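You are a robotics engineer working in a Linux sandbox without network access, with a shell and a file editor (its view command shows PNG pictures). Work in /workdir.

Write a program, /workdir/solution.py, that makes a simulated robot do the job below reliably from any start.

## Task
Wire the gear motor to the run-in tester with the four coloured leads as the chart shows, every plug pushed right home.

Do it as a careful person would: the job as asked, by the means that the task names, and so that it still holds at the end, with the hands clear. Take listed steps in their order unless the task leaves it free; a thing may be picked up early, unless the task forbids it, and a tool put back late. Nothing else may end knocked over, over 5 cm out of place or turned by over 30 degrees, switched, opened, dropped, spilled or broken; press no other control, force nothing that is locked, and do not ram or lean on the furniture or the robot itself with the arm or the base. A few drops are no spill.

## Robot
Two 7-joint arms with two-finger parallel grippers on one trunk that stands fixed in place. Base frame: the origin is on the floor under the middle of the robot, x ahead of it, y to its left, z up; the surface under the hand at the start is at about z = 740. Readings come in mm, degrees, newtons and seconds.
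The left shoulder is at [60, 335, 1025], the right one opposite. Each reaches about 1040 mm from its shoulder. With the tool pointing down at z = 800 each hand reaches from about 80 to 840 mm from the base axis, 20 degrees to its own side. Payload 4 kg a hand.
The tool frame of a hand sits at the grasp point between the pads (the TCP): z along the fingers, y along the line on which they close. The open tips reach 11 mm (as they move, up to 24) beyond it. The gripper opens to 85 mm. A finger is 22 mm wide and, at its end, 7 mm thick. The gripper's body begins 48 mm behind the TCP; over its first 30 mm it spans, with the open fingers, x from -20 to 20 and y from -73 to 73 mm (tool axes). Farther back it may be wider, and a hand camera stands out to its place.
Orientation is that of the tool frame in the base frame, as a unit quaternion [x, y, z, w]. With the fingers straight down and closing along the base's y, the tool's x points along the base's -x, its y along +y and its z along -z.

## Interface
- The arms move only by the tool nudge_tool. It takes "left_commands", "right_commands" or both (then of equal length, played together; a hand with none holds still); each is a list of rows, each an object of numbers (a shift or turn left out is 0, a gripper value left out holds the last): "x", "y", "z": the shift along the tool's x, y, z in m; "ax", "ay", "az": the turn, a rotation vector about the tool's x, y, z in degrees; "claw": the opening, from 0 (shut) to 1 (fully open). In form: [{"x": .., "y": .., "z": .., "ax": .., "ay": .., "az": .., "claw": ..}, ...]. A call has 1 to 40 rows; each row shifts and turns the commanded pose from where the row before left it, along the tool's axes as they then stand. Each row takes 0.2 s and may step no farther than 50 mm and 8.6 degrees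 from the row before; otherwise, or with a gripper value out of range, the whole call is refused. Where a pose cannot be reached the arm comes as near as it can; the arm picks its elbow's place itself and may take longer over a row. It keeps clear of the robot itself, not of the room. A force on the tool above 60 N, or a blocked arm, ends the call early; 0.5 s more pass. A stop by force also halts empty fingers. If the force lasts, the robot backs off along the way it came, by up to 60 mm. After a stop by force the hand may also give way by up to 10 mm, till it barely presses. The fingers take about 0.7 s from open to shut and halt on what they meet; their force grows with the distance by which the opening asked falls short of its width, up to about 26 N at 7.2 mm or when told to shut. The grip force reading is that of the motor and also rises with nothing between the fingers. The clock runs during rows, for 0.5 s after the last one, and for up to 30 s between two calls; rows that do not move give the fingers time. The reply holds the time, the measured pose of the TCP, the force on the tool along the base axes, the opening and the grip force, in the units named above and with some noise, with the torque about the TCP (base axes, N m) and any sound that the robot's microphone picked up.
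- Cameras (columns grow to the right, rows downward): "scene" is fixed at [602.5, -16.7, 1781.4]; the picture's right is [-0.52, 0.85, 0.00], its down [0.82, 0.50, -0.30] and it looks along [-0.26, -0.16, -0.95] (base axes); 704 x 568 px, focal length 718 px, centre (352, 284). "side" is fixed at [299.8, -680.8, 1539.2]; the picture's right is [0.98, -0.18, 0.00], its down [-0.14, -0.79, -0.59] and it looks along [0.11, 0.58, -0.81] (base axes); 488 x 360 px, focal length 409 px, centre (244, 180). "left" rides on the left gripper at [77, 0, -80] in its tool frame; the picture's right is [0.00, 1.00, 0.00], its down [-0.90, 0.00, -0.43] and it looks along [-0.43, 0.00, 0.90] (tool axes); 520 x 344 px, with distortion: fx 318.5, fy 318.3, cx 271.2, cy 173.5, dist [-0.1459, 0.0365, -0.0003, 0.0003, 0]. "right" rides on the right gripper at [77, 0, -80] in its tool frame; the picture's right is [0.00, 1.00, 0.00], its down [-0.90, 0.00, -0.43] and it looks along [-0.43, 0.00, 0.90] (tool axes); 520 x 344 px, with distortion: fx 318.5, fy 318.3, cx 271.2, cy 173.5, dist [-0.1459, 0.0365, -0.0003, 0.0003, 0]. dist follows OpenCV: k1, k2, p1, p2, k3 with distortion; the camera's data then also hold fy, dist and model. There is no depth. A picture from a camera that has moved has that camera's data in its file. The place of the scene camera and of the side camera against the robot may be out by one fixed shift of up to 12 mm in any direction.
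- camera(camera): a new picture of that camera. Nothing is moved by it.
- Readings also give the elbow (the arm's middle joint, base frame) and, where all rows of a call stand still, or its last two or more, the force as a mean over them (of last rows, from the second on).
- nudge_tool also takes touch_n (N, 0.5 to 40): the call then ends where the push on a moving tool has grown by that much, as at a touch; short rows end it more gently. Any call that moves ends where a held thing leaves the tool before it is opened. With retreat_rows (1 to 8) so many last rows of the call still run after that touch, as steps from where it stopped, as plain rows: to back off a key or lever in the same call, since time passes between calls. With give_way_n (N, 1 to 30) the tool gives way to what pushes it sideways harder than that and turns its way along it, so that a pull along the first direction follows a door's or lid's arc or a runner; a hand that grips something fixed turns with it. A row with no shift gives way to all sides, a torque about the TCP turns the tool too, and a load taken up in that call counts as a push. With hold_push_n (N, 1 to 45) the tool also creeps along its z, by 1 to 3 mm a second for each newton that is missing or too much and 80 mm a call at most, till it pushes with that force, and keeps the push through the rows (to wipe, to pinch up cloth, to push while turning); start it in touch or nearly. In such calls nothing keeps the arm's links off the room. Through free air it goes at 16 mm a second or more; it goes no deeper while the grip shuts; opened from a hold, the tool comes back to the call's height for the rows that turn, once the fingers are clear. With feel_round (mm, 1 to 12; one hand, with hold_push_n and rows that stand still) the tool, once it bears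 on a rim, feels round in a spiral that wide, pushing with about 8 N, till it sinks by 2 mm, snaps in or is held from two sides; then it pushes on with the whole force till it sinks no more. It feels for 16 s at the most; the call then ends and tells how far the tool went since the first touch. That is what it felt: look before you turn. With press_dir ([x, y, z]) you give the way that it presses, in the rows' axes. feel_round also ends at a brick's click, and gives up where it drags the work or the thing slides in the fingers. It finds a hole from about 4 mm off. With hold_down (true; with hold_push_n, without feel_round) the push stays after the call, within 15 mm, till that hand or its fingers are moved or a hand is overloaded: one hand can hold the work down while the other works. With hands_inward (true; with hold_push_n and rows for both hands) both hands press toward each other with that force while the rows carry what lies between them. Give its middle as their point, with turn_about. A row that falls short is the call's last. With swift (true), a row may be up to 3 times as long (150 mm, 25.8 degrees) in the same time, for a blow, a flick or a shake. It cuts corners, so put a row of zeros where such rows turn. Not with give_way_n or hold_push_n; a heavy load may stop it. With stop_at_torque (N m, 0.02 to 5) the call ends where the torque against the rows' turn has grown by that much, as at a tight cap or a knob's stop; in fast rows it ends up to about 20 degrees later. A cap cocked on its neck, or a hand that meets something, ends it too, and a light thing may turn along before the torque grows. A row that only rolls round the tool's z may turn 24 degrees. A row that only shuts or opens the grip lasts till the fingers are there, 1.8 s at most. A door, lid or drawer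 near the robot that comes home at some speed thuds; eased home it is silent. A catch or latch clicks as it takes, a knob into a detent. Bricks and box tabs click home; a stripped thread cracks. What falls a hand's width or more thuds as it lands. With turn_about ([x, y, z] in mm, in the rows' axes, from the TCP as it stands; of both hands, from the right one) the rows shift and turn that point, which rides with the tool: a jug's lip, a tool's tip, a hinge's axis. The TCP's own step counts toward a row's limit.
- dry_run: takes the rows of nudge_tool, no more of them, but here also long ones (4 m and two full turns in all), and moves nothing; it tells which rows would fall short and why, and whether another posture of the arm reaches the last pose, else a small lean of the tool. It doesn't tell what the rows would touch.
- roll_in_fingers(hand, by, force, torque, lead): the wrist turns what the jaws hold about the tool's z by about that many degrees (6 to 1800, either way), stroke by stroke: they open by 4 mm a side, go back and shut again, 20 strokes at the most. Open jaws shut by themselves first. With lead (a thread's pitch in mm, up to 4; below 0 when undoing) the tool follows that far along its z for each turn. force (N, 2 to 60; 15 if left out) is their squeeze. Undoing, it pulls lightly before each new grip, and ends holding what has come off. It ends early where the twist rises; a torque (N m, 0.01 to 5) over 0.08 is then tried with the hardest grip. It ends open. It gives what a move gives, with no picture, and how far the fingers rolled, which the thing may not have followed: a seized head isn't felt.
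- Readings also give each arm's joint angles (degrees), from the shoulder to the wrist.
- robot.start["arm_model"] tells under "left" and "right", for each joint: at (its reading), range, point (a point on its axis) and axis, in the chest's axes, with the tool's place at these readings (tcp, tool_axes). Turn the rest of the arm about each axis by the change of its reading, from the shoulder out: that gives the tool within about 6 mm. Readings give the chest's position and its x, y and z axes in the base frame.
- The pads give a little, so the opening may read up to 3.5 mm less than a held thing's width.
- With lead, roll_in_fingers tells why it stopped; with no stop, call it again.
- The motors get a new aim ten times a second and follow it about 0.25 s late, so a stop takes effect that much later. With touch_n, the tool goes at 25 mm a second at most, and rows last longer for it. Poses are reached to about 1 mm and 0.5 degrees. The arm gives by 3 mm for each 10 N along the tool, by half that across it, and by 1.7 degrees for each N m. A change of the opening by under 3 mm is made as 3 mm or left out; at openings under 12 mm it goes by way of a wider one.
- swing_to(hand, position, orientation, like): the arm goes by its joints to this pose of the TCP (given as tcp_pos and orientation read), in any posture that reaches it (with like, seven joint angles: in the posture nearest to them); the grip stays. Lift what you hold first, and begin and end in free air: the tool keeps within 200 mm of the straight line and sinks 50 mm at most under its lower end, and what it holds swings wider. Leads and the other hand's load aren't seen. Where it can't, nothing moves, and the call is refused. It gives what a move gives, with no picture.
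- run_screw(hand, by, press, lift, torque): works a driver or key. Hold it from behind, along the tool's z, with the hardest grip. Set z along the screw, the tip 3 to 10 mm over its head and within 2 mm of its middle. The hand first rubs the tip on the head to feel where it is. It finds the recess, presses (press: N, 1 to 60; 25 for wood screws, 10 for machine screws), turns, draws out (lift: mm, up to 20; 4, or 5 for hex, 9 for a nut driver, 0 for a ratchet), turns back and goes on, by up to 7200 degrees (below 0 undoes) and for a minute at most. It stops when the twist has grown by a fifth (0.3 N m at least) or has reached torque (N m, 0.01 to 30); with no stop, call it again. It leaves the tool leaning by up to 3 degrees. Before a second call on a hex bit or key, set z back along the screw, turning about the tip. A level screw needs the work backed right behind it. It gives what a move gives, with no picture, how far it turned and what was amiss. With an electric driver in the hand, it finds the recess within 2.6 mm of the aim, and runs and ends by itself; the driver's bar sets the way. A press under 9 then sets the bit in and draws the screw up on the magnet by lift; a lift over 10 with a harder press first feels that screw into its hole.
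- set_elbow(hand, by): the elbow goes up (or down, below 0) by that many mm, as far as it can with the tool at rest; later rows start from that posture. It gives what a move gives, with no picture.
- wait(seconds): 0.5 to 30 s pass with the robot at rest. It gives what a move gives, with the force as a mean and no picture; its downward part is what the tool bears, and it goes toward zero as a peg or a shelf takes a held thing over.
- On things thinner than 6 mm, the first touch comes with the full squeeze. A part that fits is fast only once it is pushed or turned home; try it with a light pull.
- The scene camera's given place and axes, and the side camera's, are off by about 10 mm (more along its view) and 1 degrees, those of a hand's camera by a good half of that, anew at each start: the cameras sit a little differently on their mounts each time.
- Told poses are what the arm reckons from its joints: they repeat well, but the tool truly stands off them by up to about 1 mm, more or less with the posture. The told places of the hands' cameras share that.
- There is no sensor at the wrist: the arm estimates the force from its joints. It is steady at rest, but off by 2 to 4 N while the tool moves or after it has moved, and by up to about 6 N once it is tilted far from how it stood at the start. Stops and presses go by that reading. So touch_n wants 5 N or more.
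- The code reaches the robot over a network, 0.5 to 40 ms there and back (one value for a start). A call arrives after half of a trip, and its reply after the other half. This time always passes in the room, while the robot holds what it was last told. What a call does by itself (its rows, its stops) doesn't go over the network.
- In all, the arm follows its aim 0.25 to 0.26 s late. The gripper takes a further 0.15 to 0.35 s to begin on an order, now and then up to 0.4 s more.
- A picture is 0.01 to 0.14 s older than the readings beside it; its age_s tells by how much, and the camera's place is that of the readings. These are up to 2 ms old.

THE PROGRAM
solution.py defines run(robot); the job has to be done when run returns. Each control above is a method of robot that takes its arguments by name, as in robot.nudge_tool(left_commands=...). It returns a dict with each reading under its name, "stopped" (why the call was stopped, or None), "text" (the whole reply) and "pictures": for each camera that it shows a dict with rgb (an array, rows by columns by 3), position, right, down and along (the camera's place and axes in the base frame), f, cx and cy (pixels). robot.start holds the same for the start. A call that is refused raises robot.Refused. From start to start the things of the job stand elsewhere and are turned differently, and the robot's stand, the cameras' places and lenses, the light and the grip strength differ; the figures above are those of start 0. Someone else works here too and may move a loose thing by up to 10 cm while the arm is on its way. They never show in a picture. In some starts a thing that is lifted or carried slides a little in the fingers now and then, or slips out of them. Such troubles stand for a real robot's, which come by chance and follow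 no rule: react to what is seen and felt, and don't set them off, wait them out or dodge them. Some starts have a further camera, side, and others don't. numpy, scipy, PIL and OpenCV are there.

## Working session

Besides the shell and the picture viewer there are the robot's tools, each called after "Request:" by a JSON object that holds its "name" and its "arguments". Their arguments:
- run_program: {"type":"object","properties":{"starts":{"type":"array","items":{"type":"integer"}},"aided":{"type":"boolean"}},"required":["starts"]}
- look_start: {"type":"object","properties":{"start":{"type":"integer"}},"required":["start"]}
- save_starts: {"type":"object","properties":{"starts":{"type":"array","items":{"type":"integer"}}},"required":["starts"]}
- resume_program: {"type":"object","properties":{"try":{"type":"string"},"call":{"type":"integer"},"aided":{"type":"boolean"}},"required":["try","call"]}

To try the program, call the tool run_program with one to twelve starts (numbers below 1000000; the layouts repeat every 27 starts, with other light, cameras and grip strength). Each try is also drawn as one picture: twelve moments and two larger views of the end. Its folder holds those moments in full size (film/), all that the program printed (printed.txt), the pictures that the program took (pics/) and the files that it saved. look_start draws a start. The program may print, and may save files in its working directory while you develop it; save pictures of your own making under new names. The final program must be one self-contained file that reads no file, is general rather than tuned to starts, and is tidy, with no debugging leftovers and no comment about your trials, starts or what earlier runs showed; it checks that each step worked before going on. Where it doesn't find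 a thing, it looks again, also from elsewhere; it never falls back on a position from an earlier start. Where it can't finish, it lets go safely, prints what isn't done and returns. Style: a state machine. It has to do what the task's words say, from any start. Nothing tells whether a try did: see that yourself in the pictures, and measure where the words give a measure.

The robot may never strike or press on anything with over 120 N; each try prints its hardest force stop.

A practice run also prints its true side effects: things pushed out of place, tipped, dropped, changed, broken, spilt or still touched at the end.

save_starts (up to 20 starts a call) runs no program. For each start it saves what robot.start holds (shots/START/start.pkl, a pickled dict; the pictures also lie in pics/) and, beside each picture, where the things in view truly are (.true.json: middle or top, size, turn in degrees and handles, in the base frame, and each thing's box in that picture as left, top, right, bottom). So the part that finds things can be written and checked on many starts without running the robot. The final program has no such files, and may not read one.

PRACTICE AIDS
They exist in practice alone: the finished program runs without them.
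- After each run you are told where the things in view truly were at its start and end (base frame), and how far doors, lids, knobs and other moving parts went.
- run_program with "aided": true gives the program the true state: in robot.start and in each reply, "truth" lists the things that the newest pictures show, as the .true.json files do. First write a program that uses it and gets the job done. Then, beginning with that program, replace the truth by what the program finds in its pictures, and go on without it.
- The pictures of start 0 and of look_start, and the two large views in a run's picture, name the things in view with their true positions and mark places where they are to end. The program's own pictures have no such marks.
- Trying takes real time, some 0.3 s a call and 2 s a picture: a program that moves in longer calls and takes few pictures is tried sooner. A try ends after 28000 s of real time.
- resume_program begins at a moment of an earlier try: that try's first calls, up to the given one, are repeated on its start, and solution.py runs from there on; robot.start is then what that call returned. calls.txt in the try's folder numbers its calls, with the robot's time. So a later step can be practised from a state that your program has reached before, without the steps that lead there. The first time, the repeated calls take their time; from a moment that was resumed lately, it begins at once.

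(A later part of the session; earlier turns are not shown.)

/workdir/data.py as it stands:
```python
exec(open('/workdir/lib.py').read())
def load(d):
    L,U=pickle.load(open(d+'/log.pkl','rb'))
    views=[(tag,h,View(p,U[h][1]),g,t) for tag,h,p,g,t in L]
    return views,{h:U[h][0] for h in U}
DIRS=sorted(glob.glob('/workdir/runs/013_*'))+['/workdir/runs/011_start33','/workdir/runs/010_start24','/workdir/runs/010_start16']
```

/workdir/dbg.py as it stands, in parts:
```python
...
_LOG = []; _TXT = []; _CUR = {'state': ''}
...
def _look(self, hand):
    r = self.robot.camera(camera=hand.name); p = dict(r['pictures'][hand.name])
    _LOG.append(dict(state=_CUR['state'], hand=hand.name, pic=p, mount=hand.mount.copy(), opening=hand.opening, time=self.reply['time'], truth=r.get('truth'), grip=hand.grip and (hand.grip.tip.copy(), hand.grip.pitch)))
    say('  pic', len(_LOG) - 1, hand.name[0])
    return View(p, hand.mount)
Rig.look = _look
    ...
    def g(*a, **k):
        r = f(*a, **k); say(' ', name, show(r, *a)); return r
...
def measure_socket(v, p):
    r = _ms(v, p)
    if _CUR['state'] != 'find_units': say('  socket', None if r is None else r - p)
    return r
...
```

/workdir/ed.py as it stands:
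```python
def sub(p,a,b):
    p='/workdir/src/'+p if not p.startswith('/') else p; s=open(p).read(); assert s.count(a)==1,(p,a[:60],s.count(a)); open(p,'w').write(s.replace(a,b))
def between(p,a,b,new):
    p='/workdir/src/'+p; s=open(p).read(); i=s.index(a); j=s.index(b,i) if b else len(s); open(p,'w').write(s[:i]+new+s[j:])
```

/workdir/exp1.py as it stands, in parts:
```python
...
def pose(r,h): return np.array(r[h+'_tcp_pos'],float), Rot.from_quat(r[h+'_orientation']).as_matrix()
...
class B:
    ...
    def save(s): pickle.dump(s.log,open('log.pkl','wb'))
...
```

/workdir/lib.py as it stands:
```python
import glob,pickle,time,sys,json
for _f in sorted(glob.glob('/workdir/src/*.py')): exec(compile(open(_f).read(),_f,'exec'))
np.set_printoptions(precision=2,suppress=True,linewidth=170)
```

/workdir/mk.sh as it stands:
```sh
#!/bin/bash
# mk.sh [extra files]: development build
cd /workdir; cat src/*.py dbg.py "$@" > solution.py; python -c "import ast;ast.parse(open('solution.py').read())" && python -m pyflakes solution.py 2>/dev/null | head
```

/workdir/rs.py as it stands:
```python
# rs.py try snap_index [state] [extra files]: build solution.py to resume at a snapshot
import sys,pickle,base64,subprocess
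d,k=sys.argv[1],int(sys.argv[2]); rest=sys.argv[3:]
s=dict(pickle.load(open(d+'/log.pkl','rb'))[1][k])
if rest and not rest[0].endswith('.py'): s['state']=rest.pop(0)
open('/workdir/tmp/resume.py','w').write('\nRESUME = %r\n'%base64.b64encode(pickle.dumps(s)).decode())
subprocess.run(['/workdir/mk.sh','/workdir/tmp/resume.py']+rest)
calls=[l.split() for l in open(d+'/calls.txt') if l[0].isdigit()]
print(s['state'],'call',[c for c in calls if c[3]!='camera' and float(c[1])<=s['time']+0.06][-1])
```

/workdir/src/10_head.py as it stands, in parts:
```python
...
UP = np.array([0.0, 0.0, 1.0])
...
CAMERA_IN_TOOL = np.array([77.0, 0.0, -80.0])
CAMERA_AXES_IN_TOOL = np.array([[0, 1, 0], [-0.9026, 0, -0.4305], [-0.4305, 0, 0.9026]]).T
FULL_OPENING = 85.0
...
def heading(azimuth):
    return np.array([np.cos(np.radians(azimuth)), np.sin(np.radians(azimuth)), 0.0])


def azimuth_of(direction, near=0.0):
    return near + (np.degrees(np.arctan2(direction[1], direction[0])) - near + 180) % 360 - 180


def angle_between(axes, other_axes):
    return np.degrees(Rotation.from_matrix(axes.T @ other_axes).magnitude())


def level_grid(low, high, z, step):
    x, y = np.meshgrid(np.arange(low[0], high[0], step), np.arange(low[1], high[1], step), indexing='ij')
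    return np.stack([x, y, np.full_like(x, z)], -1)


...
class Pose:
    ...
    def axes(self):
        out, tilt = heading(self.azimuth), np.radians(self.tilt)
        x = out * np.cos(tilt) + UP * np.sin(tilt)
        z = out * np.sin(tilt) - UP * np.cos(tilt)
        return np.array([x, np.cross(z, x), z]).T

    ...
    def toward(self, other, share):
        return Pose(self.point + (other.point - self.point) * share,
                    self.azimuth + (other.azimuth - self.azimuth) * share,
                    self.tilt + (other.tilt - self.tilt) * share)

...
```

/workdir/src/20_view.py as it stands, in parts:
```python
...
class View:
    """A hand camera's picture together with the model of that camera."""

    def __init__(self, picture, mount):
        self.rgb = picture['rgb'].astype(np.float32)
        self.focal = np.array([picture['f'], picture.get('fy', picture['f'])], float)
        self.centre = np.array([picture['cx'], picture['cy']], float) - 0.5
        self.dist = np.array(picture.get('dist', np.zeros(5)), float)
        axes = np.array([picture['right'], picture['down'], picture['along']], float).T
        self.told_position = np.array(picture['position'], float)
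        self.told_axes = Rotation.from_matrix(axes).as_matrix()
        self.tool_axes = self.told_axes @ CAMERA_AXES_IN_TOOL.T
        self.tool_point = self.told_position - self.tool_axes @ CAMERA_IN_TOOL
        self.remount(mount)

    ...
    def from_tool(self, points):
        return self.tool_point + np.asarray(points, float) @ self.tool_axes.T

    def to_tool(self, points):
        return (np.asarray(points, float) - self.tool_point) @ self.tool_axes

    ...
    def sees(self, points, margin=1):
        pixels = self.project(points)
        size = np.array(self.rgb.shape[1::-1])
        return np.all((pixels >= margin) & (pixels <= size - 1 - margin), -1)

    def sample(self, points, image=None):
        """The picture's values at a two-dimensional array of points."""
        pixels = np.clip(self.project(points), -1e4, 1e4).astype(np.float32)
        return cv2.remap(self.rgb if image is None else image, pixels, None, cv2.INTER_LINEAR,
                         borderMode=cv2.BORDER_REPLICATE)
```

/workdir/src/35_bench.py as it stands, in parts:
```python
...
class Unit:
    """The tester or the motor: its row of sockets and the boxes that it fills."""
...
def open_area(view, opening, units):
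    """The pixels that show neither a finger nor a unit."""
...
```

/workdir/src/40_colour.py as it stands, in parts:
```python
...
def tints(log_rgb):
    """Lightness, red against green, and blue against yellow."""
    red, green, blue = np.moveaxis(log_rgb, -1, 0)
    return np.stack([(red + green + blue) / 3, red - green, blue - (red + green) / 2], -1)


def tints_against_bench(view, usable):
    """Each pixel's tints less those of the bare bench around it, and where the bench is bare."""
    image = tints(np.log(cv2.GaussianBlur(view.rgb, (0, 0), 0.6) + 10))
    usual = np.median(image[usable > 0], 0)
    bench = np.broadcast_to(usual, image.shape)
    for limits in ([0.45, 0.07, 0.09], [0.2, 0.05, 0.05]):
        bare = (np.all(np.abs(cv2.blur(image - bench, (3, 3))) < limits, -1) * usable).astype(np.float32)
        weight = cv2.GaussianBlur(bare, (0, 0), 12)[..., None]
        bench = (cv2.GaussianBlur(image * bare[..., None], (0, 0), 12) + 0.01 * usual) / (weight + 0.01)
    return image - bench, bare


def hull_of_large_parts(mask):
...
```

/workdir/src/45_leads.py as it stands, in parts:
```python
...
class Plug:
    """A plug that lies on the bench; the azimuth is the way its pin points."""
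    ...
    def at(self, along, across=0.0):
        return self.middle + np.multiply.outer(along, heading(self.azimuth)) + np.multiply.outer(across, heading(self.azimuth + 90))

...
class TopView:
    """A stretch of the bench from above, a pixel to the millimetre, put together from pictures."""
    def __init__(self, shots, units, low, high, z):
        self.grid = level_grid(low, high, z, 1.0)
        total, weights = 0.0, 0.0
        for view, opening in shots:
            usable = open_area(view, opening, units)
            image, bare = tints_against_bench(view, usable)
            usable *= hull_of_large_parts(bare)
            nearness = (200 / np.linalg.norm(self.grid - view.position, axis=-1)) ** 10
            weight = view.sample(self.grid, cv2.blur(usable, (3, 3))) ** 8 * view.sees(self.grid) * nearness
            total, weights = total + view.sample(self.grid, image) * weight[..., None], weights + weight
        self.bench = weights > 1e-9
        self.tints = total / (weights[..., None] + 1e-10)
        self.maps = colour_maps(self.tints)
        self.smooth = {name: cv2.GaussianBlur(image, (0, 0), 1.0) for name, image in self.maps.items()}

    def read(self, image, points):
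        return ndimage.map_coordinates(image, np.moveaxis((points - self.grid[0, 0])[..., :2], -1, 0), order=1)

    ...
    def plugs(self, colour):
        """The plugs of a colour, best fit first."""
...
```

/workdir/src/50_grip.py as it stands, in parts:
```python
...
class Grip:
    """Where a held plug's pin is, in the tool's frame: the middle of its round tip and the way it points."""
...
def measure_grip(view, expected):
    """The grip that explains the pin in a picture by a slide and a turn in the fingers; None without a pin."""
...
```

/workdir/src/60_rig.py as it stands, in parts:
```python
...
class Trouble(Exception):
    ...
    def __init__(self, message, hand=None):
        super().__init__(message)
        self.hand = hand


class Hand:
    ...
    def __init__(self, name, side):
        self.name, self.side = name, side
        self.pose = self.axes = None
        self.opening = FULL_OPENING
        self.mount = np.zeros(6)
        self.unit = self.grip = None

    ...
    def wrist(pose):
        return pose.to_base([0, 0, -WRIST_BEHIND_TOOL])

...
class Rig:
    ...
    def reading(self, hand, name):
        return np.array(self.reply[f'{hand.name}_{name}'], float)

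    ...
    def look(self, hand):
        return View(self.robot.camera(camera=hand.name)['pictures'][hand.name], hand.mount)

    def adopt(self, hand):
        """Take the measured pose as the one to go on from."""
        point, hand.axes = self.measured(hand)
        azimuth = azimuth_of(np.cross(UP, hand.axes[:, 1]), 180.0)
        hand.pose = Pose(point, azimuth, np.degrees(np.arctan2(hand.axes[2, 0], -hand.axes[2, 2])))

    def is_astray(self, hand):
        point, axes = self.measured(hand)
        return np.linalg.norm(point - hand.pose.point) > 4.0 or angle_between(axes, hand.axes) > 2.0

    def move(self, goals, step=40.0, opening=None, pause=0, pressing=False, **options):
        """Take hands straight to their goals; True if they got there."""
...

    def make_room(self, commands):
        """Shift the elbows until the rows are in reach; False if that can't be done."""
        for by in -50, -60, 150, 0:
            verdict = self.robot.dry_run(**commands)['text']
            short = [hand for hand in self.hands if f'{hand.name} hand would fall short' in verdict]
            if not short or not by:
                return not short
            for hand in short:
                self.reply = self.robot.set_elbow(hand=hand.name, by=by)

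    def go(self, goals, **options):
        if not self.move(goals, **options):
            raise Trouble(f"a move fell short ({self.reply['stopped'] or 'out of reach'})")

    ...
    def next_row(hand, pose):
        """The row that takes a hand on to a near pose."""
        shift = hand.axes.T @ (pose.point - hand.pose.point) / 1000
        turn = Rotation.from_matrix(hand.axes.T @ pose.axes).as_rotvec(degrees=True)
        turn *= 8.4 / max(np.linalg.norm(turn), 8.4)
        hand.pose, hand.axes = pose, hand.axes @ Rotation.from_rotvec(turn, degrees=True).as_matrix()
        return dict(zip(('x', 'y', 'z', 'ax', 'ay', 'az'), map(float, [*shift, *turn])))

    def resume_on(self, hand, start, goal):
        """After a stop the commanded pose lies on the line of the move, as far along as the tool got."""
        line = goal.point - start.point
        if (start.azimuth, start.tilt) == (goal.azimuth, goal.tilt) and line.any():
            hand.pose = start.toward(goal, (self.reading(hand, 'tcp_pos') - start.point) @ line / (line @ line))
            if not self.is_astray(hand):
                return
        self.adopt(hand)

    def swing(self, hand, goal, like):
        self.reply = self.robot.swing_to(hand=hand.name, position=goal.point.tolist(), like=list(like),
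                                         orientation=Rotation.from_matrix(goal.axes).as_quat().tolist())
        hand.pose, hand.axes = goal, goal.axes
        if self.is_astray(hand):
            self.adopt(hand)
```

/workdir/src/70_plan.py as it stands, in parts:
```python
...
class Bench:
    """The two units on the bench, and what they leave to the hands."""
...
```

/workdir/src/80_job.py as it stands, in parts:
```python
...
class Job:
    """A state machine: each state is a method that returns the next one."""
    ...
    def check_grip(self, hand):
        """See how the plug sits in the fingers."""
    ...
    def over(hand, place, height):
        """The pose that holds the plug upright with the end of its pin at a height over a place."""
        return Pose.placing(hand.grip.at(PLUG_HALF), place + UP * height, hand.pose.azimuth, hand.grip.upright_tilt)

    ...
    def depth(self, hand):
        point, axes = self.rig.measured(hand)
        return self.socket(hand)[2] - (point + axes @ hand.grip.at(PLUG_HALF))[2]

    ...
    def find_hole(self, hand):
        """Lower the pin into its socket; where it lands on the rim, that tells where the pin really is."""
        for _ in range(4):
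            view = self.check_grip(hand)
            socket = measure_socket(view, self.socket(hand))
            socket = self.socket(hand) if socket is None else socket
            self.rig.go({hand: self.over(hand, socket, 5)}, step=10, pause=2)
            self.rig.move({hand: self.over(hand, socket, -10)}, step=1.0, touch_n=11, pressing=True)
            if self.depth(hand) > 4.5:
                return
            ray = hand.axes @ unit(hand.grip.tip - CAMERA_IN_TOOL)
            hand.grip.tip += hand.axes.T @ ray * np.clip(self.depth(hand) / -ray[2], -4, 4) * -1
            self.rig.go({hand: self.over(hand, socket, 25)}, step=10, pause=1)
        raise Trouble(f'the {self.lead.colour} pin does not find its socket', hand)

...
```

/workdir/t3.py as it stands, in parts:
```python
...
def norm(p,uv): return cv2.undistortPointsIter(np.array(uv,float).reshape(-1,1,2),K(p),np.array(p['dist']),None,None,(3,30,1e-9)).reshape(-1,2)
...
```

```bash
cd /workdir && grep -B6 "TROUBLE.*not where" runs/019_start{7,8}/trace.txt | grep -E "pic|TROUBLE" | cut -c1-120; grep -B30 "TROUBLE.*does not find" runs/019_start16/trace.txt | cut -c1-190| sed 's/q \[[^]]*\]//'
```

```text
runs/019_start7/trace.txt-  pic 34 l
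runs/019_start7/trace.txt:TROUBLE the black plug is not where it lay
runs/019_start7/trace.txt-  pic 35 l
runs/019_start7/trace.txt:TROUBLE the black plug is not where it lay
runs/019_start8/trace.txt-  pic 22 l
runs/019_start8/trace.txt:TROUBLE the black plug is not where it lay
runs/019_start8/trace.txt-  pic 23 l
runs/019_start8/trace.txt:TROUBLE the black plug is not where it lay
runs/019_start8/trace.txt-  pic 24 l
runs/019_start8/trace.txt:TROUBLE the black plug is not where it lay
  socket [0.1 0.4 0. ]
  mv r 381.6 [ 426.8 -318.3  923. ] 220 -35 err 3.1 0.5  F [0.1 0.9 5. ] g 14.1   
  mv r 384.8 [ 426.8 -318.3  908. ] 220 -35 err 9.4 0.6  F [0.  2.6 3.5] g 14.1 stopped in row 13 (right hand): touch's li !!! 
  depth 0.5
  depth 0.5
  mv r 386.2 [ 427.4 -317.8  942.6] 220 -35 err 0.9 0.6  F [0.  0.7 2.2] g 14.1   
  pic 66 r
  measure_grip (array([12.2,  0.6, 49.7]), np.float64(55.0))
  socket [0.  0.4 0. ]
  mv r 387.6 [ 427.1 -317.5  922.8] 220 -35 err 1.2 0.7  F [0.8 1.1 3.1] g 14.1   
  mv r 389.9 [ 427.1 -317.5  907.8] 220 -35 err 10.8 0.7  F [-0.9  1.9  4.8] g 14.1 stopped in row 9 (right hand): touch's lin !!! 
  depth -0.9
  depth -0.9
  mv r 391.2 [ 425.8 -318.6  943.7] 220 -35 err 1.2 0.7  F [-0.3  2.4  0.8] g 14.1   
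  pic 67 r
  measure_grip (array([11.2,  0.7, 51.4]), np.float64(55.0))
  socket [0.2 0.3 0. ]
  mv r 392.9 [ 426.1 -318.7  923.7] 220 -35 err 1.7 0.7  F [0.1 0.8 3.7] g 14.1   
  mv r 395.5 [ 426.1 -318.7  908.7] 220 -35 err 8.7 0.6  F [0.2 2.1 1.9] g 14.1 stopped in row 11 (right hand): touch's li !!! 
  depth 1.2
  depth 1.2
  mv r 396.8 [ 427.7 -317.4  942.5] 220 -35 err 1.0 0.6  F [-1.6  1.1  1.9] g 14.1   
  pic 68 r
  measure_grip (array([12.4,  0.6, 49.4]), np.float64(55.1))
  socket [0.5 0.4 0. ]
  mv r 398.2 [ 427.9 -317.2  922.7] 220 -35 err 0.9 0.4  F [-0.2  1.1  4. ] g 14.1   
  mv r 400.6 [ 427.9 -317.2  907.7] 220 -35 err 11.0 0.4  F [1.  2.1 4. ] g 14.1 stopped in row 9 (right hand): touch's lin !!! 
  depth -1.1
  depth -1.1
  mv r 401.9 [ 426.4 -318.6  943.8] 220 -35 err 1.1 0.4  F [-0.4  1.2  1.3] g 14.1   
TROUBLE the grey pin does not find its socket
```

```bash
cd /workdir && cat > t_truth.py <<'E'
exec(open('/workdir/lib.py').read())
L,S=pickle.load(open('runs/019_start16/log.pkl','rb'))
e=L[61]; print(e['state'],e['hand']); print(json.dumps(e['truth'])[:1500])
E
python3 t_truth.py; grep -l truth t*.py dbg*.py exp*.py; cat t_yaw.py | head -40
```

```text
find_holes right
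[{"name": "brown test lead", "centre": [508.0, -121.0, 905.0], "corners": [[429.0, 32.0, 848.0], [441.0, -269.0, 911.0], [528.0, -229.0, 929.0], [491.0, 3.0, 908.0]], "top_z": 942.0}, {"name": "brown test plug", "centre": [429.0, 32.0, 822.0], "size": [14.0, 14.0, 56.0], "yaw": -1.0, "tilt": 0, "foot_top_z": [794.0, 850.0]}, {"name": "brown test plug", "centre": [441.0, -268.0, 880.0], "size": [14.0, 14.0, 56.0], "yaw": 155.0, "tilt": 0, "foot_top_z": [852.0, 908.0]}, {"name": "black test lead", "centre": [502.0, -168.0, 924.0], "corners": [[429.0, -6.0, 848.0], [441.0, -344.0, 906.0], [505.0, -287.0, 956.0], [490.0, -37.0, 912.0]], "top_z": 956.0}, {"name": "black test plug", "centre": [429.0, -6.0, 822.0], "size": [14.0, 14.0, 56.0], "yaw": -1.0, "tilt": 0, "foot_top_z": [794.0, 850.0]}, {"name": "black test plug", "centre": [441.0, -344.0, 880.0], "size": [14.0, 14.0, 56.0], "yaw": -145.0, "tilt": 0, "foot_top_z": [852.0, 908.0]}, {"name": "grey test lead", "centre": [502.0, -168.0, 933.0], "corners": [[430.0, -44.0, 855.0], [444.0, -305.0, 947.0], [551.0, -234.0, 921.0], [500.0, -62.0, 935.0]], "top_z": 991.0}, {"name": "grey test plug", "centre": [429.0, -44.0, 829.0], "size": [14.0, 14.0, 56.0], "yaw": 0.0, "tilt": 1, "foot_top_z": [800.0, 857.0]}, {"name": "grey test plug", "centre": [442.0, -306.0, 921.0], "size": [14.0, 14.0, 56.0], "yaw": -140.0, "tilt": 3, "foot_top_z": [893.0, 950.0]}, {"name": "green test lead", "centre": [507.0, -220.0, 918.0], "corners": [[429.
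t_truth.py
dbg.py
dbg_collect.py
exp3.py
exec(open('data.py').read())
H=[Hand('left',1),Hand('right',-1)]
for d in DIRS[:-1]:
    V,U=load(d); b=Bench(Unit('tester',U['left']),Unit('motor',U['right']))
    top=TopView([(v,gap) for tag,h,v,gap,t in V if tag=='survey'],b.units,b.place(-290,-520,0),b.place(60,520,0),745)
    for c in COLOURS:
        for p in top.plugs(c)[:2]:
            h=H[0] if heading(p.azimuth)[1]>0 else H[1]; az=azimuth_of(heading(p.azimuth),h.facing(90))
            cl=[b.clearance(b.pose_at(p,az-h.side*y,55,2)) for y in (0,8,16,24,32)]
            if cl[0]<=3 or not h.reaches(b.pose_at(p,az,55,2)): print(int(d.split('start')[1])%27,c,h.name[0],(p.middle-b.middle)[:2].round(),'az',round(az),np.round(cl),'up',[round(b.clearance(b.pose_at(p,az,t,2))) for t in(1,-15,-30)],round(h.stretch(b.pose_at(p,az,55,2))))
```

```bash
cd /workdir && cat > t_truth.py <<'E'
exec(open('/workdir/lib.py').read())
np.set_printoptions(precision=1)
for d in sys.argv[1:]:
    L,S=pickle.load(open(d+'/log.pkl','rb')); print(d)
    for k,e in enumerate(L):
        if e['state']!='find_holes' or not e['truth']: continue
        v=View(e['pic'],e['mount']); g0=Grip(*e['grip']); g=measure_grip(v,g0)
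        if not g: print(k,'none'); continue
        mid=v.from_tool(g.at(0))
        P=[t for t in e['truth'] if t['name'].endswith('plug')]; t=min(P,key=lambda t:np.linalg.norm(np.array(t['centre'])-mid))
        tm=v.to_tool(np.array(t['centre']))
        az=azimuth_of(np.cross(UP,v.tool_axes[:,1]),180); o=heading(az); s=heading(az+90)
        err=mid-np.array(t['centre'])
        print(k,e['hand'][0],t['name'][:5],'prior',g0.tip,'est',g.tip,round(g.pitch,1),'mid true',tm,'err out/side/up',np.array([err@o,err@s,err[2]]),'tilt',t['tilt'],'az',round(az))
E
python3 t_truth.py runs/019_start{7,16,3,8}
```

```text
runs/019_start7
24 l brown prior [10.7  0.4 46.9] est [10.8  0.3 47.1] 54.9 mid true [-4.4 -0.5 26.4] err out/side/up [ 0.5 -0.8  0.3] tilt 0 az 180
25 r brown prior [ 7.8 -0.  48.5] est [ 7.9 -0.4 48.8] 54.9 mid true [-6.2  1.3 26.9] err out/side/up [-0.9  1.7 -0. ] tilt 1 az 180
38 l black prior [11.   0.3 50.1] est [10.8  0.3 49.7] 54.7 mid true [-3.  -0.9 23.8] err out/side/up [-3.7 -1.2 -3. ] tilt 6 az 180
39 l black prior [12.6  0.3 46.1] est [12.7  0.2 46.2] 54.7 mid true [-3.  -1.3 24.1] err out/side/up [ 0.  -1.4 -1.1] tilt 5 az 180
40 l black prior [12.6  0.2 46.4] est [12.7  0.2 46.4] 54.5 mid true [-2.7 -0.8 24.7] err out/side/up [-0.  -0.9 -0.6] tilt 5 az 180
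41 l black prior [13.   0.2 45.9] est [13.   0.1 45.9] 54.4 mid true [-2.4 -0.5 24.4] err out/side/up [ 0.1 -0.7 -0.5] tilt 6 az 180
44 l black prior [10.6  1.4 50. ] est [10.8  1.2 50.3] 54.8 mid true [-3.9 -0.  28.1] err out/side/up [-0.8 -1.3 -0.5] tilt 2 az 180
45 r black prior [11.2  0.1 47.4] est [11.2 -0.3 47.4] 54.9 mid true [-3.4  1.2 26. ] err out/side/up [-0.4  1.5  0.2] tilt 1 az 180
56 l grey  prior [11.   0.5 47.4] est [10.9  0.3 47.4] 55.3 mid true [-4.3 -0.9 25.4] err out/side/up [-0.  -1.2 -0.7] tilt 1 az 180
57 r grey  prior [10.7 -0.5 46.4] est [10.6 -0.6 46.3] 55.0 mid true [-3.6  1.4 24.8] err out/side/up [-0.7  2.   0.3] tilt 1 az 180
68 l green prior [11.6  0.1 46.6] est [11.4  0.4 46.4] 55.0 mid true [-3.9 -0.1 24.9] err out/side/up [ 0.2 -0.5 -0.4] tilt 0 az 180
69 r green prior [10.6 -0.7 46.6] est [10.6 -0.7 46.5] 54.8 mid true [-3.8  1.  24.6] err out/side/up [-0.9  1.7 -0.2] tilt 1 az 170
runs/019_start16
24 l brown prior [ 9.6 -0.5 48.9] est [ 9.7 -0.3 49. ] 54.6 mid true [-0.5 -1.2 20.9] err out/side/up [-7.9 -0.9 -2.8] tilt 1 az 180
25 r brown prior [ 8.6  0.4 48.1] est [ 8.6  0.1 48.2] 54.9 mid true [-8.  -0.  27.8] err out/side/up [ 1.9 -0.1 -0.2] tilt 0 az 155
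36 l green prior [ 9.7  0.1 49. ] est [ 9.7  0.4 49. ] 55.0 mid true [-0.9 -0.7 20.7] err out/side/up [-7.6 -1.1 -3.2] tilt 0 az 180
37 r green prior [ 7.7 -0.3 48.8] est [ 7.6 -0.2 48.8] 55.3 mid true [-7.7 -0.3 28.5] err out/side/up [ 1.1 -0.1  0.6] tilt 1 az 210
48 l black prior [11.1 -0.1 45.9] est [11.1 -0.  45.9] 55.2 mid true [ 0.7 -1.  17.9] err out/side/up [-7.4 -1.  -3. ] tilt 1 az 180
49 r black prior [13.  0. 45.] est [13.   0.  45.2] 54.9 mid true [-2.3 -0.  24.8] err out/side/up [ 0.8 -0.   0.5] tilt 0 az 215
60 l grey  prior [11.1 -0.  46.4] est [11.2  0.1 46.4] 55.0 mid true [ 0.6 -0.6 18.6] err out/side/up [-7.3 -0.7 -2.9] tilt 1 az 180
61 r grey  prior [ 7.8  0.9 50.9] est [ 8.2  0.  51.4] 54.9 mid true [-6.9 -0.1 30.3] err out/side/up [ 0.2 -0.1  0.1] tilt 3 az 220
64 l grey  prior [11.2  0.1 46.4] est [14.3 -0.  44.3] 48.3 mid true [ 1.1 -1.4 18.6] err out/side/up [-7.  -1.3 -2.8] tilt 5 az 180
65 r grey  prior [11.7  1.  50.3] est [11.7  0.9 50.4] 54.8 mid true [-3.6 -0.6 30.5] err out/side/up [ 1.  -1.5  0.9] tilt 2 az 220
66 r grey  prior [12.1  0.9 49.5] est [12.2  0.6 49.7] 55.0 mid true [-3.8 -0.1 30.5] err out/side/up [ 2.1 -0.7  1.1] tilt 2 az 220
67 r grey  prior [11.3  0.6 51.5] est [11.2  0.7 51.4] 55.0 mid true [-3.  -0.4 30. ] err out/side/up [-0.6 -1.1  0.3] tilt 2 az 220
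68 r grey  prior [12.3  0.7 49.2] est [12.4  0.6 49.4] 55.1 mid true [-3.2 -0.2 29.8] err out/side/up [ 1.6 -0.8  1. ] tilt 2 az 220
71 l grey  prior [14.3 -0.  44.3] est [15.1  0.2 45.1] 48.1 mid true [ 2.1 -1.1 19.3] err out/side/up [-7.5 -1.2 -1.9] tilt 5 az 180
72 l grey  prior [14.5  0.2 46.4] est [16.4  0.1 43.8] 42.4 mid true [ 2.2 -0.7 19.2] err out/side/up [-8.5 -0.8 -1.9] tilt 5 az 180
73 r grey  prior [10.4  0.4 49.6] est [10.3  0.3 49.7] 55.0 mid true [-4.4  0.2 28.9] err out/side/up [ 0.1 -0.1  0.5] tilt 2 az 220
runs/019_start3
24 l brown prior [11.3  0.4 46.8] est [11.4  0.3 47. ] 55.1 mid true [-3.7 -0.5 26.8] err out/side/up [ 0.8 -0.8  0.8] tilt 1 az 180
25 r brown prior [ 8.1  0.2 48.5] est [ 8.2 -0.1 48.7] 55.0 mid true [-6.5 -0.  27.4] err out/side/up [-0.2  0.1  0.1] tilt 1 az 180
36 l black prior [12.9  0.6 47.5] est [12.8  0.4 47.4] 55.1 mid true [-2.6  0.4 26.2] err out/side/up [ 0.5 -0.  -0.2] tilt 1 az 180
37 l black prior [13.8  0.4 45.2] est [13.9  0.4 45.4] 55.2 mid true [-1.7 -0.4 25.9] err out/side/up [ 1.7 -0.8  1.1] tilt 0 az 180
38 l black prior [12.4  0.4 48.4] est [12.3  0.4 48.3] 55.2 mid true [-1.6 -0.1 26.4] err out/side/up [-1.1 -0.5  0.1] tilt 1 az 180
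39 r black prior [12.  -0.8 47.3] est [11.8 -0.8 47.1] 55.0 mid true [-2.9  0.7 26. ] err out/side/up [-0.   1.5  0.3] tilt 1 az 180
50 l grey  prior [12.3 -0.4 46.8] est [12.3 -0.1 46.7] 54.8 mid true [-1.8 -0.4 24.1] err out/side/up [-1.5 -0.3 -0.6] tilt 4 az 180
51 l grey  prior [12.8 -0.1 45.8] est [12.9 -0.1 45.8] 54.8 mid true [-2.3 -0.4 24.3] err out/side/up [-0.  -0.3 -0.3] tilt 4 az 180
52 l grey  prior [13.2 -0.1 45.3] est [13.2 -0.1 45.2] 54.7 mid true [-2.1 -0.3 24.5] err out/side/up [ 0.4 -0.2  0.3] tilt 4 az 180
53 r grey  prior [10.5 -0.8 50.4] est [10.3 -0.7 50.3] 55.6 mid true [-4.1 -0.  28.9] err out/side/up [-0.2  0.7  0.2] tilt 1 az 180
runs/019_start8
27 l black prior [12.   0.2 47.4] est [11.9  0.3 47.2] 55.2 mid true [-3.3 -0.2 25.3] err out/side/up [-0.1 -0.5 -0.6] tilt 0 az 180
28 r black prior [11.5 -0.1 47.4] est [11.5 -0.1 47.4] 54.8 mid true [-3.4  0.6 25.3] err out/side/up [-0.5  0.7 -0.6] tilt 1 az 180
39 l brown prior [ 9.8  0.3 45.9] est [ 9.9  0.3 46. ] 55.1 mid true [-5.5  0.1 24. ] err out/side/up [ 0.  -0.2 -0.9] tilt 1 az 180
40 r brown prior [11.9  0.3 46.2] est [12.2 -0.  46.5] 54.8 mid true [-2.1  0.1 25. ] err out/side/up [-0.8  0.1  0.2] tilt 0 az 180
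51 l green prior [ 8.1  0.7 49. ] est [ 8.   1.3 48.9] 55.2 mid true [-6.5 -0.1 26.8] err out/side/up [-0.7 -1.5 -0.4] tilt 1 az 180
52 r green prior [10.7 -0.1 47. ] est [10.5  0.  46.7] 55.5 mid true [-4.3  0.8 24.7] err out/side/up [-0.3  0.8 -0.5] tilt 1 az 170
63 l grey  prior [11.1  0.7 47. ] est [10.9  0.9 46.8] 55.3 mid true [-4.   0.  24.9] err out/side/up [-0.3 -0.9 -0.5] tilt 1 az 180
64 r grey  prior [10.1  0.7 46.8] est [10.   0.3 46.7] 55.4 mid true [-5.2  0.7 24.6] err out/side/up [-0.1  0.4 -0.8] tilt 1 az 180
```

```bash
cd /workdir && cat > t_cam.py <<'E'
exec(open('/workdir/lib.py').read())
for s in range(27):
    st=pickle.load(open(f'shots/{s}/start.pkl','rb')); out=[]
    for h in ('left','right'):
        p=st['pictures'][h]; R=Rotation.from_quat(st[h+'_orientation']).as_matrix(); t=np.array(st[h+'_tcp_pos'])
        A=np.array([p['right'],p['down'],p['along']]).T
        out+=[((np.array(p['position'])-t)@R).round(1), round(angle_between(Rotation.from_matrix(R@CAMERA_AXES_IN_TOOL).as_matrix(),Rotation.from_matrix(A).as_matrix()),2), round(p['f'])]
    print(s,*out)
L,S=pickle.load(open('runs/019_start16/log.pkl','rb')); print(L[60]['mount'],L[61]['mount'])
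E
python3 t_cam.py; grep calibrate runs/019_start*/trace.txt
```

```text
0 [ 77.2  -0.4 -79. ] 0.09 318 [ 76.9   0.6 -80.2] 0.12 318
1 [ 76.8   0.7 -79.3] 0.11 318 [ 76.4  -0.2 -80. ] 0.12 318
2 [ 76.6   0.3 -79.5] 0.09 318 [ 76.6  -0.3 -79.7] 0.09 318
3 [ 77.4   0.3 -79.5] 0.07 318 [ 76.5   0.2 -80.3] 0.13 318
4 [ 77.1   0.8 -79.6] 0.05 318 [ 76.6  -0.3 -80. ] 0.03 318
5 [ 75.8   0.2 -78.1] 0.12 318 [ 77.   -0.4 -79.9] 0.16 318
6 [ 77.7  -0.  -79.2] 0.09 318 [ 76.5   0.4 -79.9] 0.09 318
7 [ 76.9   0.5 -79.3] 0.04 318 [ 76.7   0.1 -80. ] 0.11 318
8 [ 76.8   0.6 -79.5] 0.22 318 [ 76.6  -0.5 -79.9] 0.25 318
9 [ 77.7  -0.1 -79.3] 0.11 318 [ 74.1   0.4 -74. ] 0.11 318
10 [ 76.9   0.3 -79.2] 0.07 318 [ 76.7  -0.5 -80. ] 0.07 318
11 [ 77.5  -0.3 -79.4] 0.1 318 [ 76.9   0.6 -79.5] 0.08 318
12 [ 77.5  -0.6 -79.4] 0.03 318 [ 76.6   0.2 -79.7] 0.06 318
13 [ 76.8  -0.6 -79.5] 0.05 318 [ 77.2   0.1 -80. ] 0.07 318
14 [ 76.5   0.2 -79.8] 0.12 318 [ 77.   -0.2 -80.1] 0.08 318
15 [ 76.3   0.  -79.6] 0.06 318 [ 77.3  -0.5 -79.7] 0.11 318
16 [ 73.3   0.2 -73.6] 0.08 318 [ 77.2  -0.5 -80.3] 0.09 318
17 [ 76.3   0.4 -79.4] 0.06 318 [ 77.2  -0.3 -80. ] 0.06 318
18 [ 76.6  -0.4 -79.6] 0.12 318 [ 77.2  -0.1 -80.1] 0.17 318
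19 [ 77.3   0.9 -79.2] 0.07 318 [ 75.9  -0.1 -78.7] 0.14 318
20 [ 76.2  -0.6 -79.3] 0.07 318 [ 77.4  -0.1 -79.9] 0.05 318
21 [ 76.6   0.2 -79.1] 0.15 318 [ 76.9  -0.3 -80.1] 0.11 318
22 [ 77.1   0.4 -79.7] 0.09 318 [ 76.6   0.2 -80. ] 0.06 318
23 [ 76.5   0.6 -79.6] 0.1 318 [ 76.6  -0.1 -80. ] 0.14 318
24 [ 77.7  -0.5 -79.6] 0.07 318 [ 77.    0.1 -79.8] 0.09 318
25 [ 76.9   0.5 -79.4] 0.09 318 [ 76.9  -0.4 -79.9] 0.12 318
26 [ 77.5   0.  -79.6] 0.15 318 [ 76.9   0.1 -80. ] 0.16 318
[ -1.12   4.62 -20.7   -0.33  -0.16   0.11] [-0.47 -4.45  5.69  0.13 -0.26  0.18]
runs/019_start16/trace.txt:  calibrate (7, array([430.1, -23.7, 810.3]), array([ -1.1,   4.6, -20.7,  -0.3,  -0.2,   0.1]), np.float64(0.31))
runs/019_start16/trace.txt:  calibrate (7, array([ 441. , -324.5,  868.1]), array([-0.5, -4.5,  5.7,  0.1, -0.3,  0.2]), np.float64(0.27))
runs/019_start3/trace.txt:  calibrate (7, array([478.7, 125.2, 810.2]), array([-0.4,  0.6, -4.9, -0.4, -0.1, -0.1]), np.float64(0.16))
runs/019_start3/trace.txt:  calibrate (7, array([ 491.2, -175.4,  867.8]), array([-2.7, -1.5, -4.5,  0. , -0.1, -0.2]), np.float64(0.23))
runs/019_start7/trace.txt:  calibrate (7, array([479.1,  75.9, 809.5]), array([-5.8, -3.6, -7.6,  0.2,  0.2, -0.1]), np.float64(0.18))
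runs/019_start7/trace.txt:  calibrate (7, array([ 490.7, -226.6,  868.4]), array([-5.8, -4.7, -6.1, -0.3,  0.3,  0.2]), np.float64(0.36))
runs/019_start8/trace.txt:  calibrate (7, array([478.9,  75.8, 809.6]), array([-0.8,  1. , -3.9,  0.3,  0.4, -0.4]), np.float64(0.24))
runs/019_start8/trace.txt:  calibrate (7, array([ 491.3, -225.5,  868. ]), array([-2.3, -0.2, -8.8, -0.2,  0.3, -0.1]), np.float64(0.22))
```

```bash
cd /workdir && cat ed.py mont.py && cat > t_black.py <<'E'
exec(open('/workdir/lib.py').read())
from PIL import Image
ims=[]
for d,k in (('runs/019_start7',34),('runs/019_start8',22)):
    L,S=pickle.load(open(d+'/log.pkl','rb')); e=L[k]; s=[x for x in S if x['state']=='take_second' and x['time']<=e['time']][-1]
    v=View(e['pic'],e['mount']); b=Bench(*[Unit(*h['unit']) for h in s['hands']]); far=Plug(*s['far'])
    top=TopView([(v,e['opening'])],b.units,far.middle-140,far.middle+140,b.z+7)
    print(far.middle,far.azimuth,[(t['centre'],t['yaw'],t['tilt']) for t in e['truth'] if t['name']=='black test plug'],top.plugs('black'),top.plugs('grey'))
    ims.append(np.hstack([e['pic']['rgb'],cv2.resize((np.stack([top.maps['cool'],top.maps['pin'],top.bench*.5],-1)*255).astype(np.uint8),(344,344))]))
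Image.fromarray(np.vstack(ims)).save('tmp/a.png')
E
python3 t_black.py
```

```text
def sub(p,a,b):
    p='/workdir/src/'+p if not p.startswith('/') else p; s=open(p).read(); assert s.count(a)==1,(p,a[:60],s.count(a)); open(p,'w').write(s.replace(a,b))
def between(p,a,b,new):
    p='/workdir/src/'+p; s=open(p).read(); i=s.index(a); j=s.index(b,i) if b else len(s); open(p,'w').write(s[:i]+new+s[j:])
import cv2,numpy as np,sys,glob
# usage: mont.py out cols scale files...
out,cols,sc=sys.argv[1],int(sys.argv[2]),float(sys.argv[3])
ims=[]
for f in sys.argv[4:]:
    im=cv2.imread(f)
    if 'left' in f.split('/')[-1] or 'right' in f.split('/')[-1]: im=im[::-1,::-1].copy()
    im=cv2.resize(im,(int(520*sc),int(344*sc)),interpolation=cv2.INTER_AREA if sc<1 else cv2.INTER_CUBIC)
    cv2.putText(im,f.split('/')[-1][:-4],(5,im.shape[0]-6),0,0.5,(0,0,255),1); ims.append(im)
while len(ims)%cols: ims.append(ims[0]*0)
cv2.imwrite(out,np.vstack([np.hstack(ims[i:i+cols]) for i in range(0,len(ims),cols)]))
[274.12 131.41 745.2 ] 90.88691385601192 [([275.0, 131.0, 747.0], 86.0, 90), ([268.0, -326.0, 827.0], -110.0, 26)] [] []
[325.08   0.   747.04] 90.0 [([306.0, -38.0, 747.0], -30.0, 90), ([342.0, -457.0, 826.0], -110.0, 26)] [] [Plug(middle=array([306.22, -37.85, 747.04]), azimuth=np.float64(60.06305203814484), fit=np.float64(0.6356700648526131))]
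```

View /workdir/tmp/a.png

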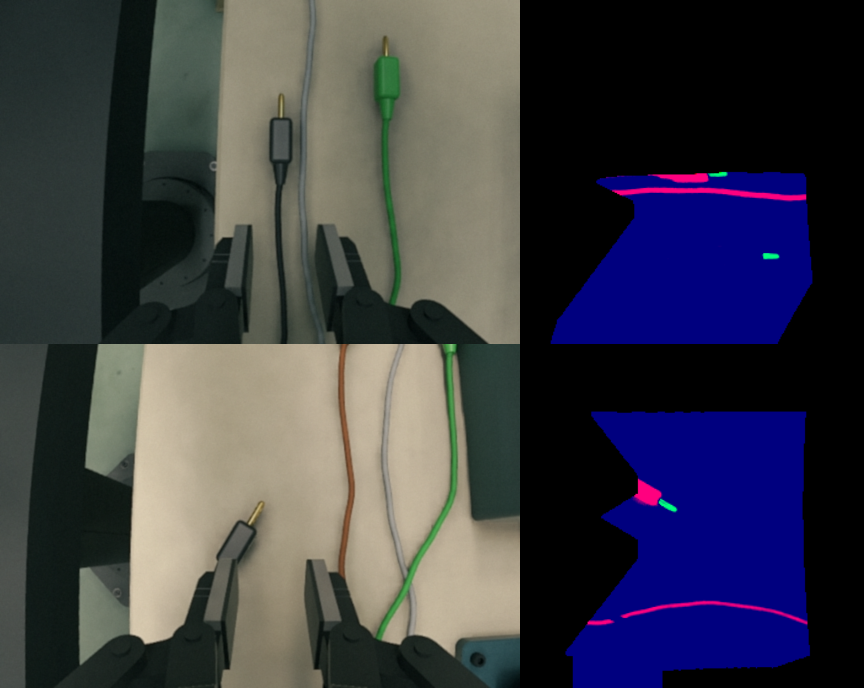

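```bash
cd /workdir && cat > t_black2.py <<'E'
exec(open('/workdir/lib.py').read())
from PIL import Image
L,S=pickle.load(open('runs/019_start7/log.pkl','rb')); e=L[34]; s=[x for x in S if x['state']=='take_second' and x['time']<=e['time']][-1]
v=View(e['pic'],e['mount']); b=Bench(*[Unit(*h['unit']) for h in s['hands']])
us=open_area(v,e['opening'],b.units); im,bare=tints_against_bench(v,us)
raw=tints(np.log(cv2.GaussianBlur(v.rgb,(0,0),2)+10)); print(np.median(raw[us>0],0)); print(raw[120,225:520:20].T)
Image.fromarray((np.stack([us,bare,hull_of_large_parts(bare)],-1)*255).astype(np.uint8)).save('tmp/a.png')
E
python3 t_black2.py
```

```text
[ 4.6  -0.05 -0.13]
[[ 5.02  4.97  4.85  4.26  4.7   4.91  4.85  4.72  4.11  4.73  4.84  4.87  4.92  4.94  4.86]
 [ 0.04  0.03  0.03 -0.09 -0.04  0.03  0.02 -0.01 -0.79 -0.01  0.01  0.02  0.03  0.03  0.02]
 [-0.16 -0.17 -0.16 -0.01 -0.04 -0.17 -0.16 -0.14 -0.22 -0.14 -0.16 -0.16 -0.16 -0.16 -0.15]]
```

View /workdir/tmp/a.png

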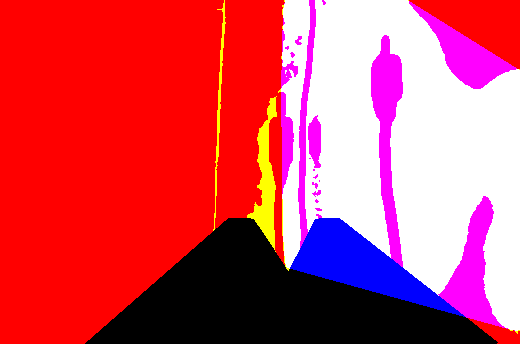

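```bash
cd /workdir && cat > tmp/e1.py <<'E'
import sys; sys.path.insert(0,'/workdir')
from ed import *
sub('20_view.py','def __init__(self, picture, mount):','def __init__(self, picture, tool_point, mount):')
sub('20_view.py','''        self.tool_axes = self.told_axes @ CAMERA_AXES_IN_TOOL.T
        self.tool_point = self.told_position - self.tool_axes @ CAMERA_IN_TOOL
''','''        self.tool_point, self.tool_axes = tool_point, self.told_axes @ CAMERA_AXES_IN_TOOL.T
''')
sub('60_rig.py','''        return View(self.robot.camera(camera=hand.name)['pictures'][hand.name], hand.mount)
''','''        reply = self.robot.camera(camera=hand.name)
        return View(reply['pictures'][hand.name], np.array(reply[f'{hand.name}_tcp_pos'], float), hand.mount)
''')
sub('60_rig.py',"azimuth_of(np.cross(UP, hand.axes[:, 1]), 180.0)","azimuth_of(np.cross(UP, hand.axes[:, 1]), hand.pose.azimuth if hand.pose else 180.0)")
sub('40_colour.py','''def tints_against_bench(view, usable):
    """Each pixel's tints less those of the bare bench around it, and where the bench is bare."""''','''def tints_against_bench(view, usable, on_bench):
    """Each pixel's tints less those of the bare bench around it, and where the bench is bare."""''')
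sub('40_colour.py','''    usual = np.median(image[usable > 0], 0)
''','''    seen = view.sees(on_bench) & (view.sample(on_bench, usable) > 0.5)
    usual = np.median(view.sample(on_bench, image)[seen] if seen.any() else image[usable > 0], 0)
''')
sub('45_leads.py','''        total, weights = 0.0, 0.0
''','''        before_units = level_grid(units[0].foot - [200, 800, 0], units[0].foot + [0, 500, 0], z, 4.0)
        total, weights = 0.0, 0.0
''')
sub('45_leads.py','tints_against_bench(view, usable)','tints_against_bench(view, usable, before_units)')
sub('/workdir/dbg.py',"mount=hand.mount.copy(), opening","tcp=np.array(r[f'{hand.name}_tcp_pos'], float), mount=hand.mount.copy(), opening")
sub('/workdir/dbg.py',"return View(p, hand.mount)","return View(p, _LOG[-1]['tcp'], hand.mount)")
open('/workdir/lib.py','a').write('''
def V(p,mount,tcp=None):
    v=View(p,tcp,mount)
    if tcp is None: v.tool_point=v.told_position-v.tool_axes@CAMERA_IN_TOOL
    return v
def EV(e): return V(e['pic'],e['mount'],e.get('tcp'))
''')
E
python3 tmp/e1.py && sed -i "s/View(p,U\[h\]\[1\])/V(p,U[h][1])/" data.py && sed -i "s/View(e\['pic'\],e\['mount'\])/EV(e)/" t_black.py t_truth.py && python3 t_black.py && cat t_leads.py && head -c 600 runs/019_start7/calls.txt
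```

```text
[274.12 131.41 745.2 ] 90.88691385601192 [([275.0, 131.0, 747.0], 86.0, 90), ([268.0, -326.0, 827.0], -110.0, 26)] [Plug(middle=array([275.12, 130.95, 747.2 ]), azimuth=np.float64(90.00931001571779), fit=np.float64(0.8544733417893541))] []
[325.08   0.   747.04] 90.0 [([306.0, -38.0, 747.0], -30.0, 90), ([342.0, -457.0, 826.0], -110.0, 26)] [] [Plug(middle=array([306.21, -37.82, 747.04]), azimuth=np.float64(59.99289765843801), fit=np.float64(0.635616006169653))]
exec(open('data.py').read())
ims=[]
for d in DIRS:
    V,U=load(d); un=[Unit('tester',U['left']),Unit('motor',U['right'])]; mid=(un[0].middle+un[1].middle)/2
    n=int(d.split('start')[1])%27
    shots=[(v,gap) for tag,h,v,gap,t in V if tag=='survey']
    tr={}
    for tag,h,v,gap,t in V:
        for th in (t['things'] if isinstance(t,dict) else t or []):
            if 'plug' in th['name']: tr[(th['name'].split()[0],round(th['centre'][1]/30))]=np.array(th['centre'])
    t0=time.time(); top=TopView(shots,un,mid[:2]-[280,500],mid[:2]+[40,500],745); t1=time.time()
    im=np.zeros(top.grid.shape)
    for c,col in dict(brown=(20,70,170),black=(255,120,0),grey=(170,170,170),green=(0,200,0),pin=(0,255,255)).items(): im+=top.maps[c][...,None]*col
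    im[~top.bench]=50; im=np.clip(im,0,255).astype(np.uint8); leads={}; out=[]
    for c in COLOURS:
        P=top.plugs(c); out.append(c+' '+' '.join('%.2f(%.1f)'%(p.fit,min([np.linalg.norm((q-p.middle)[:2]) for k,q in tr.items() if k[0]==c]+[99])) for p in P))
        l=top.lead(c)
        if l:
            leads[c]=l; out[-1]+=' L%d'%len(l.cable)
            for p in l.cable[::6]: im[top.cell(p)]=(0,0,255)
        for p in P: cv2.polylines(im,[np.array([top.cell(q)[::-1] for q in p.at(np.array([-14,12,28,12,-14]),np.array([8,8,0,-8,-8]))])],True,(255,255,255))
    und=['%s<%s %d'%(a,b,e) for a in leads for b in leads if a!=b and (e:=top.burden(leads[a],leads[b]))>0]
    print(d[-2:],'%.1f %.1f'%(t1-t0,time.time()-t1),' | '.join(out),'\n     ',und)
    im=im[::-1,::-1].copy(); cv2.putText(im,d[-2:],(5,20),0,.7,(0,0,255)); ims.append(im[:320,:1000])
cv2.imwrite('tmp/a.png',np.vstack([np.hstack(ims[i:i+2]) for i in range(0,12,2)]))
1 0.1 s dry_run
2 2.6 s nudge_tool
3 13.0 s swing_to
4 23.2 s swing_to
5 23.2 s dry_run
6 26.1 s nudge_tool
7 26.2 s camera
8 26.7 s camera
9 27.0 s dry_run
10 28.7 s nudge_tool
11 28.8 s dry_run
12 30.9 s nudge_tool
13 30.9 s camera
14 31.7 s dry_run
15 33.5 s nudge_tool
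16 33.5 s camera
17 33.9 s dry_run
18 36.0 s nudge_tool
19 36.1 s camera
20 36.7 s dry_run
21 38.8 s nudge_tool
22 38.8 s camera
23 39.5 s dry_run
24 41.3 s nudge_tool
25 41.3 s camera
26 41.8 s dry_run
27 44.5 s nudge_tool
28 44.5 s camera
29 44.9 s dry_run
30 46.9 s nudge_tool
31 46.9 s camera
32 47.4 s dry_run
33 49.5 s nu
```

```bash
cd /workdir && cat > tmp/e2.py <<'E'
import sys; sys.path.insert(0,'/workdir')
from ed import *
between('60_rig.py','    def is_astray','    def make_room','''    def move(self, goals, step=40.0, opening=None, pause=0, **options):
        """Take hands straight to their goals; True if they got there."""
        count = 1
        for hand, goal in goals.items():
            turn = np.hypot(goal.azimuth - hand.pose.azimuth, goal.tilt - hand.pose.tilt)
            count = max(count, int(np.ceil(max(np.linalg.norm(goal.point - hand.pose.point) / step, turn / 7.5))))
        levelling = max(int((angle_between(hand.axes, hand.pose.axes) + 6.5) / 7.5) for hand in goals)
        shares = np.r_[np.zeros(levelling), np.arange(1, count + 1) / count, np.ones(pause)]
        starts = {hand: hand.pose for hand in goals}
        far = any(np.linalg.norm(hand.wrist(goal) - hand.wrist(hand.pose)) > 60 for hand, goal in goals.items())
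        for first in range(0, len(shares), 40):
            commands = {}
            for hand, goal in goals.items():
                rows = [self.next_row(hand, starts[hand].toward(goal, share)) for share in shares[first:first + 40]]
                commands[f'{hand.name}_commands'] = rows
                if opening is not None:
                    rows[0]['claw'] = opening / FULL_OPENING
            blocked = far and not self.make_room(commands)
            if not blocked:
                self.reply = self.robot.nudge_tool(**commands, **options)
            for hand in goals:
                self.adopt(hand)
                hand.opening = hand.opening if blocked or opening is None else opening
            if blocked or self.reply['stopped']:
                return False
        return all(np.linalg.norm(hand.pose.point - goal.point) < 10 and angle_between(hand.axes, goal.axes) < 3
                   for hand, goal in goals.items())

''')
between('60_rig.py','    def resume_on','    def swing','')
sub('60_rig.py','''        hand.pose, hand.axes = goal, goal.axes
        if self.is_astray(hand):
            self.adopt(hand)
''','''        hand.pose = goal
        self.adopt(hand)
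''')
s=open('/workdir/src/80_job.py').read().replace(', pressing=True',''); open('/workdir/src/80_job.py','w').write(s)
E
python3 tmp/e2.py; grep STATE runs/019_start7/trace.txt | sed -n 18,30p; cat > exp4.py <<'E'
def find_hole(self, hand):
    view = self.check_grip(hand)
    socket = measure_socket(view, self.socket(hand))
    socket = self.socket(hand) if socket is None else socket
    self.rig.go({hand: self.over(hand, socket, 5)}, step=10, pause=2)
    self.rig.move({hand: self.over(hand, socket, -10)}, step=1.0, touch_n=11)
    if self.depth(hand) > 4.5: return
    p0 = self.rig.reading(hand, 'tcp_pos')
    self.rig.reply = r = self.rig.robot.nudge_tool(**{hand.name + '_commands': [{}] * 3}, hold_push_n=14, feel_round=9, press_dir=(hand.axes.T @ -UP).tolist())
    print(r['text'][:700]); self.rig.adopt(hand); print(self.rig.reading(hand, 'tcp_pos') - p0, self.depth(hand))
    self.rig.look(hand)
Job.find_hole = find_hole
_insp = Job.inspect
def inspect(self):
    _insp(self)
Job.inspect = inspect
E
```

```text
STATE 17 regroup 196.9 black
STATE 18 draw_out 209.7 black
STATE 19 take_second 224.6 black
STATE 20 carry 237.8 black
STATE 21 find_holes 243.9 black
STATE 22 regroup 266.7 black
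STATE 23 take_second 285.7 black
STATE 24 carry 297.0 black
STATE 25 find_holes 302.3 black
STATE 26 push_home 312.5 black
STATE 27 inspect 322.0 black
STATE 28 survey 322.0 black
STATE 29 g 338.1 black
```

```bash
cd /workdir && python3 rs.py runs/019_start7 21 exp4.py
```

```text
find_holes call ['195', '243.9', 's', 'nudge_tool']
```

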